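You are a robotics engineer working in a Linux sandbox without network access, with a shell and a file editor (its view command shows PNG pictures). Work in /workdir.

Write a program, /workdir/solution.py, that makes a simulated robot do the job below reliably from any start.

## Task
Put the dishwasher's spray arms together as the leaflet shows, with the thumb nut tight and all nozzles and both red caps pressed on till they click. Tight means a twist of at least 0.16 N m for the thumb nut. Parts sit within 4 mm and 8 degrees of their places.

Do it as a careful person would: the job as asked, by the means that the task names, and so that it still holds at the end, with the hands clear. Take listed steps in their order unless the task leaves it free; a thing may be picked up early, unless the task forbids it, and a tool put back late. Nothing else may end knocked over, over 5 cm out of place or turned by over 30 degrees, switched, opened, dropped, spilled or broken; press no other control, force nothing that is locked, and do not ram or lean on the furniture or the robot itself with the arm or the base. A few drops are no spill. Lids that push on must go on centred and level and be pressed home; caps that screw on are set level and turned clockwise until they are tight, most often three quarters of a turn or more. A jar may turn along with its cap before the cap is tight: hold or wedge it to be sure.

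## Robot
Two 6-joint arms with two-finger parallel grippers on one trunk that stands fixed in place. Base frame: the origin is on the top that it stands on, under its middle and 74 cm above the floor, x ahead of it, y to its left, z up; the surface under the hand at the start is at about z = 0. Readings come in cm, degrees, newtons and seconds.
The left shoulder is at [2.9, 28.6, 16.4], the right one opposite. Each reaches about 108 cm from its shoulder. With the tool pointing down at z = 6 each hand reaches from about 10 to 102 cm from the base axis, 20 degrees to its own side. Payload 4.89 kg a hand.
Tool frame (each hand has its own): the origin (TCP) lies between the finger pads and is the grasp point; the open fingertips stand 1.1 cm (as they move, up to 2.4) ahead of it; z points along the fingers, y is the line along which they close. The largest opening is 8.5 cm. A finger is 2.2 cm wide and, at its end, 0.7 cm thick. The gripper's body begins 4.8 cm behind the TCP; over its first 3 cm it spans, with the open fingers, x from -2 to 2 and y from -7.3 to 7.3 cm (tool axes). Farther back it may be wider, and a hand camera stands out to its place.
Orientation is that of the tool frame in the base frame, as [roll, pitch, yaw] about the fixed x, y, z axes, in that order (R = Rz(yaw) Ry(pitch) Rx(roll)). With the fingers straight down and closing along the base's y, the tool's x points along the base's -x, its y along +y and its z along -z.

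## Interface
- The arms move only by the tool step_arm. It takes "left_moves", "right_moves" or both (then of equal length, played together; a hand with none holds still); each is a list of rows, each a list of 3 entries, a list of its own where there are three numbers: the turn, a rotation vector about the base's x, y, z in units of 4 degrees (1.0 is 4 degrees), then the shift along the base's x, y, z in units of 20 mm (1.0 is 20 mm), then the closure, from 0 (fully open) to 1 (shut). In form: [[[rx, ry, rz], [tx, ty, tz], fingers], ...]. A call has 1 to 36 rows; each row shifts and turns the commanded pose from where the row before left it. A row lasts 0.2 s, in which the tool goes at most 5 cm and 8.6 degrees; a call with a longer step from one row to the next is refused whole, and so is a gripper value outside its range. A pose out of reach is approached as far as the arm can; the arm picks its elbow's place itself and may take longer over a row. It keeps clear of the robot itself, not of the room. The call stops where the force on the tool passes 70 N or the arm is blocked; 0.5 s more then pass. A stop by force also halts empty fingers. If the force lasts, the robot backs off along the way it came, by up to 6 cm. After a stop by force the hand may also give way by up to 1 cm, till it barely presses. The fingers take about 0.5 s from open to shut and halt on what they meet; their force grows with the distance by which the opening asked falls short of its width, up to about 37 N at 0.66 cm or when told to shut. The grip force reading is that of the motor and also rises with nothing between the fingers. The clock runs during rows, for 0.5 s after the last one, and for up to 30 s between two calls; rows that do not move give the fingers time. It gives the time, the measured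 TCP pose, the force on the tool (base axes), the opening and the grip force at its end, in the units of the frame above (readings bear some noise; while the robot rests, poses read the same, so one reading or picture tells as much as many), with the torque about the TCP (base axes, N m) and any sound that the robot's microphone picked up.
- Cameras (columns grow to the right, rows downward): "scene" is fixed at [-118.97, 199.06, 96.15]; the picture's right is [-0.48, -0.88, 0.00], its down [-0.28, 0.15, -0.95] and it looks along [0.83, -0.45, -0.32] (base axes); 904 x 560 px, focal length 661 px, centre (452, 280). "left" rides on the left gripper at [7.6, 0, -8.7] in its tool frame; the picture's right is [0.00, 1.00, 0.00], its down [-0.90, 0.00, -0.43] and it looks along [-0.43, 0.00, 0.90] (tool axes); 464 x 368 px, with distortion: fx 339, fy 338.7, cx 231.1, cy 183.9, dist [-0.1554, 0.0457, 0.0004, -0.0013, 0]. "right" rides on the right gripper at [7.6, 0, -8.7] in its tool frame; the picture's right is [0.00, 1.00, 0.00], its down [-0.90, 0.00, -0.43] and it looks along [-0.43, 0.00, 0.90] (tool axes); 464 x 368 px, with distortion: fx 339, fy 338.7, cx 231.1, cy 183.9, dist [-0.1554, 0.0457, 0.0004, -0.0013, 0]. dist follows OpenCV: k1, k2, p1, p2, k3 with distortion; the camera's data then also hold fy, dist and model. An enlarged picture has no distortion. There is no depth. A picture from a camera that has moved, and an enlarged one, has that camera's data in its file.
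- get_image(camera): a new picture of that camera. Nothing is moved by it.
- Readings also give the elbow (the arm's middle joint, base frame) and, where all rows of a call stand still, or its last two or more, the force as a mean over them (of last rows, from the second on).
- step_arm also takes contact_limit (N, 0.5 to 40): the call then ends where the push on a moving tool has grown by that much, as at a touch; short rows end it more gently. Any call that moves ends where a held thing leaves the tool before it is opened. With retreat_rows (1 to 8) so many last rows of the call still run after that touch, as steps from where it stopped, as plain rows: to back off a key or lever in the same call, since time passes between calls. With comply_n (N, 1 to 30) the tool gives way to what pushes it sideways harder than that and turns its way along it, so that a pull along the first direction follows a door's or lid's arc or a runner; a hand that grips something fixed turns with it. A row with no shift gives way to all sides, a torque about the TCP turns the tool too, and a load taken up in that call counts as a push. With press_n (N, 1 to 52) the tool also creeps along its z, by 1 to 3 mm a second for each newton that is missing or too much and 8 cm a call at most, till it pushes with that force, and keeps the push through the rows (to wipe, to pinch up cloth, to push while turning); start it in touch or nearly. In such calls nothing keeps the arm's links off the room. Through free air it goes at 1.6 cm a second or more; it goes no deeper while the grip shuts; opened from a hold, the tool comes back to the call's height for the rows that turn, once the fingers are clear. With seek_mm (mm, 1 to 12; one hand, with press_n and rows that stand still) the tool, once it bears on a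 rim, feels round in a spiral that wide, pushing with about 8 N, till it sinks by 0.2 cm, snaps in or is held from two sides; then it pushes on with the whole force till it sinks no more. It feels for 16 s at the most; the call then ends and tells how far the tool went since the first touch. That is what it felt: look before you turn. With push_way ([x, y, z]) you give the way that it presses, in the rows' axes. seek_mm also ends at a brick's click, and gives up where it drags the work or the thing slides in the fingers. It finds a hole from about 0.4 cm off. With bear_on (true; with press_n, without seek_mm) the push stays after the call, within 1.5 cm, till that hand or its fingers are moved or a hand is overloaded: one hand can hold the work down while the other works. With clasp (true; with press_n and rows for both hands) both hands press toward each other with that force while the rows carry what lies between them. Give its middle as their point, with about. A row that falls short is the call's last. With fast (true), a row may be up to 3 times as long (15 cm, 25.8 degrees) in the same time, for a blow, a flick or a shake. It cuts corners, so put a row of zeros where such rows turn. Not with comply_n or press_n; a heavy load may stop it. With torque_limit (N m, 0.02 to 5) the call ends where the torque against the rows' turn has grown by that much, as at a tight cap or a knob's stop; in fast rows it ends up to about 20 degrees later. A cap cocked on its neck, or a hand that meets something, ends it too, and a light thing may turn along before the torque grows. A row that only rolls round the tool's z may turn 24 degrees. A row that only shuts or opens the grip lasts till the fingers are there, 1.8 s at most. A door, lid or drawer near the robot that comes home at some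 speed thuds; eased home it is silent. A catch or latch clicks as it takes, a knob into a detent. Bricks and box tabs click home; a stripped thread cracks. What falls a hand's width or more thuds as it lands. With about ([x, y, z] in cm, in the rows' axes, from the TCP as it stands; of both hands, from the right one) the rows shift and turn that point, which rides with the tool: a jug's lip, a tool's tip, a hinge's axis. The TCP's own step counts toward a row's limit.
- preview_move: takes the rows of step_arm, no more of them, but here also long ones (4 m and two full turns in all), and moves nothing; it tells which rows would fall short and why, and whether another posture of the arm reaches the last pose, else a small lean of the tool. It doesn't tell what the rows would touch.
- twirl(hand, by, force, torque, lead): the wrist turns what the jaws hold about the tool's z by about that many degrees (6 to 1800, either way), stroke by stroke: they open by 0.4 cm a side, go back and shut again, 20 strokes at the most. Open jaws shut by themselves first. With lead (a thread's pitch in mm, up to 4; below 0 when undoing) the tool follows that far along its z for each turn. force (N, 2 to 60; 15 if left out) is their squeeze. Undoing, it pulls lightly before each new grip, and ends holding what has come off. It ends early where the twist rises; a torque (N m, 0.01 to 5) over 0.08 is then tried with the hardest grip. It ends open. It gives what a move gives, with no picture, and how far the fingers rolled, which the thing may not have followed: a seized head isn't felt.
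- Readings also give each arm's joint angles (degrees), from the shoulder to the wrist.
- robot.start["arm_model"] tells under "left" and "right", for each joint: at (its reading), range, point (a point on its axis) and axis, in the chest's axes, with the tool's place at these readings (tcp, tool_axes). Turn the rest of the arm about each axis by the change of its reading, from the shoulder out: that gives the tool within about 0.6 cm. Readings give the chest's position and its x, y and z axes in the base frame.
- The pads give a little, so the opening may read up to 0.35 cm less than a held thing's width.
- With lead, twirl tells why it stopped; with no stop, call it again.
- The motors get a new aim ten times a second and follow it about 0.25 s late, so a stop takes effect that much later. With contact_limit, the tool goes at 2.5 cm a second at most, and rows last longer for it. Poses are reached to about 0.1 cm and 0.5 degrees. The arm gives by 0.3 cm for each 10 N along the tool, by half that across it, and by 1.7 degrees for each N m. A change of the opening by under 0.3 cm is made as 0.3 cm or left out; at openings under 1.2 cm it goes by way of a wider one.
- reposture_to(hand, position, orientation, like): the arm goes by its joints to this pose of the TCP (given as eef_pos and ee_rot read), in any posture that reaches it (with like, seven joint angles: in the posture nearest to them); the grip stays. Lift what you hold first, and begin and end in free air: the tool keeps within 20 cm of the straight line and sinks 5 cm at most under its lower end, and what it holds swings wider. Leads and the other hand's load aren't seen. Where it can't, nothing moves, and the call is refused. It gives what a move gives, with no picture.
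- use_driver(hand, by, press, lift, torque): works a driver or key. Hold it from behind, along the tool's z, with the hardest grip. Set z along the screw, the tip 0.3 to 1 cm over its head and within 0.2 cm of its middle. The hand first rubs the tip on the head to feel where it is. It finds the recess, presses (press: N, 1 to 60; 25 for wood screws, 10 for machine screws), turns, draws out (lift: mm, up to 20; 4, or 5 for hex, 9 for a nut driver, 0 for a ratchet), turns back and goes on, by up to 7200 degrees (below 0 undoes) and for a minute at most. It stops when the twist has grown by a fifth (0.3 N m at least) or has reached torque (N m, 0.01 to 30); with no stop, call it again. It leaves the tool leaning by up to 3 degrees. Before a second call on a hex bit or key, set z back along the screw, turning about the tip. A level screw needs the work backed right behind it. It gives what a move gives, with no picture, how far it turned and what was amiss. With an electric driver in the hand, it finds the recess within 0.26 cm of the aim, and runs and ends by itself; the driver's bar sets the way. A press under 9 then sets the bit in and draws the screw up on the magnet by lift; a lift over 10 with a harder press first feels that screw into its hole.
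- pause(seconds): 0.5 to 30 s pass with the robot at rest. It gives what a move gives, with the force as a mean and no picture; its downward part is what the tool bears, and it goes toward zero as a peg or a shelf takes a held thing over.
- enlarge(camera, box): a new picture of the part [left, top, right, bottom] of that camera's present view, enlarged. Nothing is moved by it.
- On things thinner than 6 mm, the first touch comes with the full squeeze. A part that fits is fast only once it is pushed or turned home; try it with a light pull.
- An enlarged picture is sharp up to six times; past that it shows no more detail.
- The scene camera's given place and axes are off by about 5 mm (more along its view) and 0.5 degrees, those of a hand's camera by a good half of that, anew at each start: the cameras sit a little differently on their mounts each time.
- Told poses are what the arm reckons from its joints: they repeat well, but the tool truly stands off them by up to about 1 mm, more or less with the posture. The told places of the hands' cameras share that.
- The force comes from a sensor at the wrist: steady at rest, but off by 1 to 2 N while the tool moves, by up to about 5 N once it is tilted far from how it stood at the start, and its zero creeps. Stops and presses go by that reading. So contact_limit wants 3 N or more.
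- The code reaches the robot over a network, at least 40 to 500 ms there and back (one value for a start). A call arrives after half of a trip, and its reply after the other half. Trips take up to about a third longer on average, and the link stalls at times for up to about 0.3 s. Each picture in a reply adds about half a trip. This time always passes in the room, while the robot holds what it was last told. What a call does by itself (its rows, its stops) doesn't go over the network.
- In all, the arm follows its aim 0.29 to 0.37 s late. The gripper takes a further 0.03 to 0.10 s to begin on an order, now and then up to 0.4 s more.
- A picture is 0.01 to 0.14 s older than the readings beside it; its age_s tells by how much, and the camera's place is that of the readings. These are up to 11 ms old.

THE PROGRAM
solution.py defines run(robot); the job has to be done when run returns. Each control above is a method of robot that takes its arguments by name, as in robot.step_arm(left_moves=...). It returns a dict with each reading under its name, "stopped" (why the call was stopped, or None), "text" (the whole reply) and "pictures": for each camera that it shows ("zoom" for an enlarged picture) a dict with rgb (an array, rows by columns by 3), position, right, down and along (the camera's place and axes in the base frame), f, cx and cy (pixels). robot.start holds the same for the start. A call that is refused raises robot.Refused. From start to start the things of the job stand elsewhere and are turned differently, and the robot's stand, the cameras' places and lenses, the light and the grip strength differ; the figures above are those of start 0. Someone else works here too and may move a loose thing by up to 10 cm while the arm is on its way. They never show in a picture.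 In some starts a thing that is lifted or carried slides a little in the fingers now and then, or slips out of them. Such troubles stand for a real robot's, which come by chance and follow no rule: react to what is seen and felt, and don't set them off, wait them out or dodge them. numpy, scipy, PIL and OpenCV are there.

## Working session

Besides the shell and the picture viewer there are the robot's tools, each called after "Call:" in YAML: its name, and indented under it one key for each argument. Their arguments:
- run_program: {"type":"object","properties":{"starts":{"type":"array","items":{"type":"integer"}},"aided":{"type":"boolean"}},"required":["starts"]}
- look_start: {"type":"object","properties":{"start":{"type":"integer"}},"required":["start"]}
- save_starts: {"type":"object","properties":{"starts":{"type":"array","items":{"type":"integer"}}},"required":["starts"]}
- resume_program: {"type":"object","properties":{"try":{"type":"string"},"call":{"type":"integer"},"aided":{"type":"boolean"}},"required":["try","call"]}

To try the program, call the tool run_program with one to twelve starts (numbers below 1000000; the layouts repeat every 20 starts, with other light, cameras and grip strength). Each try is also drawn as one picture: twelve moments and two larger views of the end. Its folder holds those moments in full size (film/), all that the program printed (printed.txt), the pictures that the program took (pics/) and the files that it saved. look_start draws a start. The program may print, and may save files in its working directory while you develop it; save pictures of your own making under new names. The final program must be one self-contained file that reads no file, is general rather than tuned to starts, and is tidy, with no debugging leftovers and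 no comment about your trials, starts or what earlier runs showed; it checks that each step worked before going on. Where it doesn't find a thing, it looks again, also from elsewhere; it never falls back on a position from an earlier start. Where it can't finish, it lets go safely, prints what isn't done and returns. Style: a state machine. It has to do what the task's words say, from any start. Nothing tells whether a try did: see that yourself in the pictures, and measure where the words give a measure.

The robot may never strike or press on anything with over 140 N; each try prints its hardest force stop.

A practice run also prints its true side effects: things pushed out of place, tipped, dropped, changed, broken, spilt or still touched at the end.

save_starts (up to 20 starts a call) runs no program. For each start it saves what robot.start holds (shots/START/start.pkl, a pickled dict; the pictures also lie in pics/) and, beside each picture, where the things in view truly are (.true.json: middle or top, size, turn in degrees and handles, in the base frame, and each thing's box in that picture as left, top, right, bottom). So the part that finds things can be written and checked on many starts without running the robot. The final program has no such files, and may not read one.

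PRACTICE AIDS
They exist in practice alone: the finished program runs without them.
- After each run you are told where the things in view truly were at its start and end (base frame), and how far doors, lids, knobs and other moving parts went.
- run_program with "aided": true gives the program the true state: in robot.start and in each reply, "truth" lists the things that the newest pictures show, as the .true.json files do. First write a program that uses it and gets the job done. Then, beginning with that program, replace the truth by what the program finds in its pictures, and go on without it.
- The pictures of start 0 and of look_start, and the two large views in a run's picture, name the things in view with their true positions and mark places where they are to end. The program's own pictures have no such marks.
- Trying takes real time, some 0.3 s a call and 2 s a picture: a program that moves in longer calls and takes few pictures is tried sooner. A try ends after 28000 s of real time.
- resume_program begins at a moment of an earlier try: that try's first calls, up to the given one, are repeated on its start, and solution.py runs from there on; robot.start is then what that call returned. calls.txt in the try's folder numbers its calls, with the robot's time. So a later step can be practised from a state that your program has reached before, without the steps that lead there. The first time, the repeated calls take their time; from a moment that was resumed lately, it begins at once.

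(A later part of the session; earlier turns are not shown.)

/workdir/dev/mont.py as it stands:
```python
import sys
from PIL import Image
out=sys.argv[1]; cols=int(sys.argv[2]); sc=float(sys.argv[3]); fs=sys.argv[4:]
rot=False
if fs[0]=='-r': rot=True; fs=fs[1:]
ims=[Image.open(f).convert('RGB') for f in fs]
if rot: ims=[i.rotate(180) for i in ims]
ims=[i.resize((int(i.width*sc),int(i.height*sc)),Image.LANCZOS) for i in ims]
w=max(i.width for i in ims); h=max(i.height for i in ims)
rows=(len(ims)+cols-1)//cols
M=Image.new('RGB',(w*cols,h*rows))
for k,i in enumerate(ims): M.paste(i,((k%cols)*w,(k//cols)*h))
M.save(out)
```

Call:
run_program:
  starts: [20,21,22,23,24,25,26,27]
  aided: true

```text
start 20: the program ran to its end; ended at 49 s after 42 calls; force stops 0; side effects: none; picture: runs/014_start20/film.png
truly, at the start (base frame, cm): filter screen middle [44.1, 40.4, 1.1], turned -89.0 degrees; wash arm middle [37.4, 28.2, 1.7], turned 1.0 degrees; rinse arm middle [37.5, -26.5, 1.7], turned -90.0 degrees; thumb nut middle [47.5, -38.0, 1.2], turned 0.0 degrees; rinse nozzle middle [39.4, -34.0, 1.3], turned 0.0 degrees; rinse nozzle middle [39.4, -41.5, 1.3], turned 0.0 degrees; wash arm leaflet middle [64.5, 0.0, 13.3], turned -90.0 degrees; right wash arm tray middle [37.5, -34.5, 0.7], turned -90.0 degrees; left wash arm tray middle [37.2, 35.7, 0.7], turned -89.0 degrees
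truly, at the end (base frame, cm): spindle foot middle [27.0, 2.9, 4.6], turned -150.0 degrees; filter screen middle [44.1, 40.4, 1.1], turned -89.0 degrees; bearing ring middle [33.1, 42.6, 0.9], turned -89.0 degrees; wash arm middle [37.4, 28.2, 1.7], turned 1.0 degrees; rinse arm middle [37.5, -26.5, 1.7], turned -90.0 degrees; flushing cap middle [26.1, 43.0, 1.1], turned 1.0 degrees; flushing cap middle [26.2, 36.0, 1.1], turned 1.0 degrees; left wash arm tray middle [37.2, 35.7, 0.7], turned -89.0 degrees; wash arm leaflet middle [64.5, 0.0, 13.3], turned -90.0 degrees; right wash arm tray middle [37.5, -34.5, 0.7], turned -90.0 degrees; sauce jar middle [38.2, -7.1, -19.1], turned -90.0 degrees; jar lid middle [23.2, -7.1, -23.3], turned -90.0 degrees

start 21: the program ran to its end; ended at 52 s after 41 calls; force stops 0; side effects: none; picture: runs/014_start21/film.png
truly, at the start (base frame, cm): spindle foot middle [35.6, -15.9, 4.6], turned -175.0 degrees; filter screen middle [38.9, 30.8, 1.1], turned -93.0 degrees; bearing ring middle [28.1, 33.8, 0.9], turned -93.0 degrees; wash arm middle [31.4, 19.2, 1.7], turned -3.0 degrees; rinse arm middle [32.5, -36.5, 1.7], turned -90.0 degrees; wash arm leaflet middle [59.5, -10.0, 13.3], turned -90.0 degrees; red staff t-shirt middle [13.8, -73.7, 4.4], its own corners (two of the hem, then the upper outer ends) [[12.9, -64.3, 0.5], [15.7, -74.7, 0.2], [0.8, -65.6, 1.2], [19.7, -66.7, 0.1]], the middle of its top edge [10.5, -84.8, 0.5], 12% lying open
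truly, at the end (base frame, cm): spindle foot middle [35.6, -15.9, 4.6], turned -175.0 degrees; filter screen middle [38.9, 30.8, 1.1], turned -93.0 degrees; bearing ring middle [28.1, 33.8, 0.9], turned -93.0 degrees; wash arm middle [31.4, 19.2, 1.7], turned -3.0 degrees; rinse arm middle [32.5, -36.5, 1.7], turned -90.0 degrees; flushing cap middle [21.1, 34.7, 1.1], turned -3.0 degrees; flushing cap middle [20.8, 27.7, 1.1], turned -3.0 degrees; wash arm leaflet middle [59.5, -10.0, 13.3], turned -90.0 degrees; right wash arm tray middle [32.5, -44.5, 0.7], turned -90.0 degrees; left wash arm tray middle [31.7, 26.7, 0.7], turned -93.0 degrees

start 22: the program ran to its end; ended at 49 s after 42 calls; force stops 0; side effects: none; picture: runs/014_start22/film.png
truly, at the start (base frame, cm): spindle foot middle [27.5, -15.4, 4.6], turned 162.0 degrees; filter screen middle [44.3, 35.4, 1.1], turned -91.0 degrees; bearing ring middle [33.4, 38.1, 0.9], turned -91.0 degrees; wash arm middle [37.0, 23.5, 1.7], turned -1.0 degrees; rinse arm middle [37.5, -31.5, 1.7], turned -90.0 degrees; thumb nut middle [47.5, -43.0, 1.2], turned 0.0 degrees; rinse nozzle middle [39.4, -39.0, 1.3], turned 0.0 degrees; rinse nozzle middle [39.4, -46.5, 1.3], turned 0.0 degrees; flushing cap middle [26.4, 38.8, 1.1], turned -1.0 degrees; flushing cap middle [26.2, 31.8, 1.1], turned -1.0 degrees; right wash arm tray middle [37.5, -39.5, 0.7], turned -90.0 degrees; wash arm leaflet middle [64.5, -5.0, 13.3], turned -90.0 degrees; left wash arm tray middle [37.2, 31.0, 0.7], turned -91.0 degrees
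truly, at the end (base frame, cm): spindle foot middle [27.5, -15.4, 4.6], turned 162.0 degrees; filter screen middle [44.3, 35.4, 1.1], turned -91.0 degrees; bearing ring middle [33.4, 38.1, 0.9], turned -91.0 degrees; wash arm middle [37.0, 23.5, 1.7], turned -1.0 degrees; rinse arm middle [37.5, -31.5, 1.7], turned -90.0 degrees; flushing cap middle [26.4, 38.8, 1.1], turned -1.0 degrees; flushing cap middle [26.2, 31.8, 1.1], turned -1.0 degrees; right wash arm tray middle [37.5, -39.5, 0.7], turned -90.0 degrees; left wash arm tray middle [37.2, 31.0, 0.7], turned -91.0 degrees; wash arm leaflet middle [64.5, -5.0, 13.3], turned -90.0 degrees

start 23: the program ran to its end; ended at 54 s after 41 calls; force stops 0; side effects: none; picture: runs/014_start23/film.png
truly, at the start (base frame, cm): spindle foot middle [21.5, -3.4, 4.6], turned -20.0 degrees; filter screen middle [40.7, 32.4, 1.1], turned -92.0 degrees; bearing ring middle [29.8, 35.3, 0.9], turned -92.0 degrees; wash arm middle [33.3, 20.7, 1.7], turned -2.0 degrees; rinse arm middle [32.5, -36.5, 1.7], turned -90.0 degrees; thumb nut middle [42.5, -48.0, 1.2], turned 0.0 degrees; flushing cap middle [22.9, 36.1, 1.1], turned -2.0 degrees; flushing cap middle [22.6, 29.1, 1.1], turned -2.0 degrees; wash arm leaflet middle [57.9, -8.6, 13.3], turned -92.0 degrees; red staff t-shirt middle [13.8, -73.7, 4.4], its own corners (two of the hem, then the upper outer ends) [[12.9, -64.3, 0.5], [15.7, -74.7, 0.2], [0.8, -65.6, 1.2], [19.7, -66.7, 0.1]], the middle of its top edge [10.5, -84.8, 0.5], 12% lying open
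truly, at the end (base frame, cm): spindle foot middle [21.5, -3.4, 4.6], turned -20.0 degrees; filter screen middle [40.7, 32.4, 1.1], turned -92.0 degrees; bearing ring middle [29.8, 35.3, 0.9], turned -92.0 degrees; wash arm middle [33.3, 20.7, 1.7], turned -2.0 degrees; rinse arm middle [32.5, -36.5, 1.7], turned -90.0 degrees; thumb nut middle [42.5, -48.0, 1.2], turned 0.0 degrees; rinse nozzle middle [22.0, -44.0, 1.3], turned 0.0 degrees; rinse nozzle middle [22.0, -51.5, 1.3], turned 0.0 degrees; rinse nozzle middle [28.2, -44.0, 1.3], turned 0.0 degrees; rinse nozzle middle [28.2, -51.5, 1.3], turned 0.0 degrees; rinse nozzle middle [34.4, -44.0, 1.3], turned 0.0 degrees; rinse nozzle middle [34.4, -51.5, 1.3], turned 0.0 degrees; flushing cap middle [22.9, 36.1, 1.1], turned -2.0 degrees; flushing cap middle [22.6, 29.1, 1.1], turned -2.0 degrees; left wash arm tray middle [33.6, 28.2, 0.7], turned -92.0 degrees; wash arm leaflet middle [57.9, -8.6, 13.3], turned -92.0 degrees

start 24: the program ran to its end; ended at 51 s after 42 calls; force stops 0; side effects: none; picture: runs/014_start24/film.png
truly, at the start (base frame, cm): spindle foot middle [25.2, 8.2, 4.6], turned 120.0 degrees; filter screen middle [40.3, 40.3, 1.1], turned -93.0 degrees; bearing ring middle [29.4, 43.3, 0.9], turned -93.0 degrees; wash arm middle [32.7, 28.7, 1.7], turned -3.0 degrees; rinse arm middle [32.5, -26.5, 1.7], turned -90.0 degrees; thumb nut middle [42.5, -38.0, 1.2], turned 0.0 degrees; rinse nozzle middle [22.0, -34.0, 1.3], turned 0.0 degrees; rinse nozzle middle [22.0, -41.5, 1.3], turned 0.0 degrees; rinse nozzle middle [28.2, -34.0, 1.3], turned 0.0 degrees; rinse nozzle middle [28.2, -41.5, 1.3], turned 0.0 degrees; rinse nozzle middle [34.4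, -34.0, 1.3], turned 0.0 degrees; rinse nozzle middle [34.4, -41.5, 1.3], turned 0.0 degrees; wash arm leaflet middle [59.5, 0.0, 13.3], turned -90.0 degrees; left wash arm tray middle [33.1, 36.1, 0.7], turned -93.0 degrees
truly, at the end (base frame, cm): spindle foot middle [25.2, 8.2, 4.6], turned 120.0 degrees; filter screen middle [40.3, 40.3, 1.1], turned -93.0 degrees; bearing ring middle [29.4, 43.3, 0.9], turned -93.0 degrees; wash arm middle [32.7, 28.7, 1.7], turned -3.0 degrees; rinse arm middle [32.5, -26.5, 1.7], turned -90.0 degrees; thumb nut middle [42.5, -38.0, 1.2], turned 0.0 degrees; rinse nozzle middle [22.0, -34.0, 1.3], turned 0.0 degrees; rinse nozzle middle [22.0, -41.5, 1.3], turned 0.0 degrees; rinse nozzle middle [28.2, -34.0, 1.3], turned 0.0 degrees; rinse nozzle middle [28.2, -41.5, 1.3], turned 0.0 degrees; rinse nozzle middle [34.4, -34.0, 1.3], turned 0.0 degrees; rinse nozzle middle [34.4, -41.5, 1.3], turned 0.0 degrees; flushing cap middle [22.4, 44.2, 1.1], turned -3.0 degrees; flushing cap middle [22.1, 37.2, 1.1], turned -3.0 degrees; left wash arm tray middle [33.1, 36.1, 0.7], turned -93.0 degrees; wash arm leaflet middle [59.5, 0.0, 13.3], turned -90.0 degrees

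start 25: the program ran to its end; ended at 55 s after 42 calls; force stops 0; side effects: none; picture: runs/014_start25/film.png
truly, at the start (base frame, cm): filter screen middle [47.9, 39.2, 1.1], turned -78.0 degrees; bearing ring middle [36.6, 39.4, 0.9], turned -78.0 degrees; wash arm middle [43.5, 26.0, 1.7], turned 12.0 degrees; rinse arm middle [37.5, -31.5, 1.7], turned -90.0 degrees; flushing cap middle [29.7, 38.5, 1.1], turned 12.0 degrees; flushing cap middle [31.1, 31.6, 1.1], turned 12.0 degrees; wash arm leaflet middle [64.5, -5.0, 13.3], turned -90.0 degrees; right wash arm tray middle [37.5, -39.5, 0.7], turned -90.0 degrees; left wash arm tray middle [42.0, 33.3, 0.7], turned -78.0 degrees
truly, at the end (base frame, cm): spindle foot middle [28.1, -4.8, 4.6], turned 101.0 degrees; filter screen middle [47.9, 39.2, 1.1], turned -78.0 degrees; bearing ring middle [36.6, 39.4, 0.9], turned -78.0 degrees; wash arm middle [43.5, 26.0, 1.7], turned 12.0 degrees; rinse arm middle [37.5, -31.5, 1.7], turned -90.0 degrees; flushing cap middle [29.7, 38.5, 1.1], turned 12.0 degrees; flushing cap middle [31.1, 31.6, 1.1], turned 12.0 degrees; left wash arm tray middle [42.0, 33.3, 0.7], turned -78.0 degrees; right wash arm tray middle [37.5, -39.5, 0.7], turned -90.0 degrees; wash arm leaflet middle [64.5, -5.0, 13.3], turned -90.0 degrees

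start 26: the program ran to its end; ended at 56 s after 42 calls; force stops 0; side effects: none; picture: runs/014_start26/film.png
truly, at the start (base frame, cm): spindle foot middle [29.9, 0.7, 4.6], turned 5.0 degrees; filter screen middle [46.4, 40.4, 1.1], turned -93.0 degrees; bearing ring middle [35.5, 43.4, 0.9], turned -93.0 degrees; wash arm middle [38.7, 28.8, 1.7], turned -3.0 degrees; rinse arm middle [37.5, -26.5, 1.7], turned -90.0 degrees; thumb nut middle [47.5, -38.0, 1.2], turned 0.0 degrees; rinse nozzle middle [27.0, -34.0, 1.3], turned 0.0 degrees; rinse nozzle middle [27.0, -41.5, 1.3], turned 0.0 degrees; rinse nozzle middle [33.2, -34.0, 1.3], turned 0.0 degrees; rinse nozzle middle [33.2, -41.5, 1.3], turned 0.0 degrees; rinse nozzle middle [39.4, -34.0, 1.3], turned 0.0 degrees; rinse nozzle middle [39.4, -41.5, 1.3], turned 0.0 degrees; flushing cap middle [28.6, 44.3, 1.1], turned -3.0 degrees; flushing cap middle [28.2, 37.3, 1.1], turned -3.0 degrees; wash arm leaflet middle [64.5, 0.0, 13.3], turned -90.0 degrees; right wash arm tray middle [37.5, -34.5, 0.7], turned -90.0 degrees
truly, at the end (base frame, cm): spindle foot middle [29.9, 0.7, 4.6], turned 5.0 degrees; filter screen middle [46.4, 40.4, 1.1], turned -93.0 degrees; bearing ring middle [35.5, 43.4, 0.9], turned -93.0 degrees; wash arm middle [38.7, 28.8, 1.7], turned -3.0 degrees; rinse arm middle [37.5, -26.5, 1.7], turned -90.0 degrees; thumb nut middle [47.5, -38.0, 1.2], turned 0.0 degrees; rinse nozzle middle [27.0, -34.0, 1.3], turned 0.0 degrees; rinse nozzle middle [27.0, -41.5, 1.3], turned 0.0 degrees; rinse nozzle middle [33.2, -34.0, 1.3], turned 0.0 degrees; rinse nozzle middle [33.2, -41.5, 1.3], turned 0.0 degrees; rinse nozzle middle [39.4, -34.0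, 1.3], turned 0.0 degrees; rinse nozzle middle [39.4, -41.5, 1.3], turned 0.0 degrees; flushing cap middle [28.6, 44.3, 1.1], turned -3.0 degrees; flushing cap middle [28.2, 37.3, 1.1], turned -3.0 degrees; left wash arm tray middle [39.1, 36.2, 0.7], turned -93.0 degrees; wash arm leaflet middle [64.5, 0.0, 13.3], turned -90.0 degrees

start 27: the program ran to its end; ended at 51 s after 42 calls; force stops 0; side effects: none; picture: runs/014_start27/film.png
truly, at the start (base frame, cm): spindle foot middle [36.7, 2.0, 4.6], turned 40.0 degrees; filter screen middle [47.1, 36.4, 1.1], turned -92.0 degrees; bearing ring middle [36.2, 39.3, 0.9], turned -92.0 degrees; wash arm middle [39.6, 24.7, 1.7], turned -2.0 degrees; rinse arm middle [37.5, -31.5, 1.7], turned -90.0 degrees; thumb nut middle [47.5, -43.0, 1.2], turned 0.0 degrees; rinse nozzle middle [39.4, -39.0, 1.3], turned 0.0 degrees; rinse nozzle middle [39.4, -46.5, 1.3], turned 0.0 degrees; flushing cap middle [29.2, 40.1, 1.1], turned -2.0 degrees; flushing cap middle [29.0, 33.1, 1.1], turned -2.0 degrees; wash arm leaflet middle [64.5, -5.0, 13.3], turned -90.0 degrees; right wash arm tray middle [37.5, -39.5, 0.7], turned -90.0 degrees; left wash arm tray middle [39.9, 32.2, 0.7], turned -92.0 degrees
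truly, at the end (base frame, cm): spindle foot middle [36.7, 2.0, 4.6], turned 40.0 degrees; filter screen middle [47.1, 36.4, 1.1], turned -92.0 degrees; bearing ring middle [36.2, 39.3, 0.9], turned -92.0 degrees; wash arm middle [39.6, 24.7, 1.7], turned -2.0 degrees; rinse arm middle [37.5, -31.5, 1.7], turned -90.0 degrees; thumb nut middle [47.5, -43.0, 1.2], turned 0.0 degrees; flushing cap middle [29.2, 40.1, 1.1], turned -2.0 degrees; flushing cap middle [29.0, 33.1, 1.1], turned -2.0 degrees; left wash arm tray middle [39.9, 32.2, 0.7], turned -92.0 degrees; wash arm leaflet middle [64.5, -5.0, 13.3], turned -90.0 degrees; right wash arm tray middle [37.5, -39.5, 0.7], turned -90.0 degrees
```

```bash
cd /workdir; ls runs | tail -8; grep -h reach runs/*_start2?/log.txt | cut -c1-250 | head; python3 dev/mont.py /tmp/m.png 6 0.66 $(for d in runs/*_start2[0-7]; do echo $d/left_survey.png $d/mid0.png $d/right_survey.png; done)
```

```text
014_start20
014_start21
014_start22
014_start23
014_start24
014_start25
014_start26
014_start27
```

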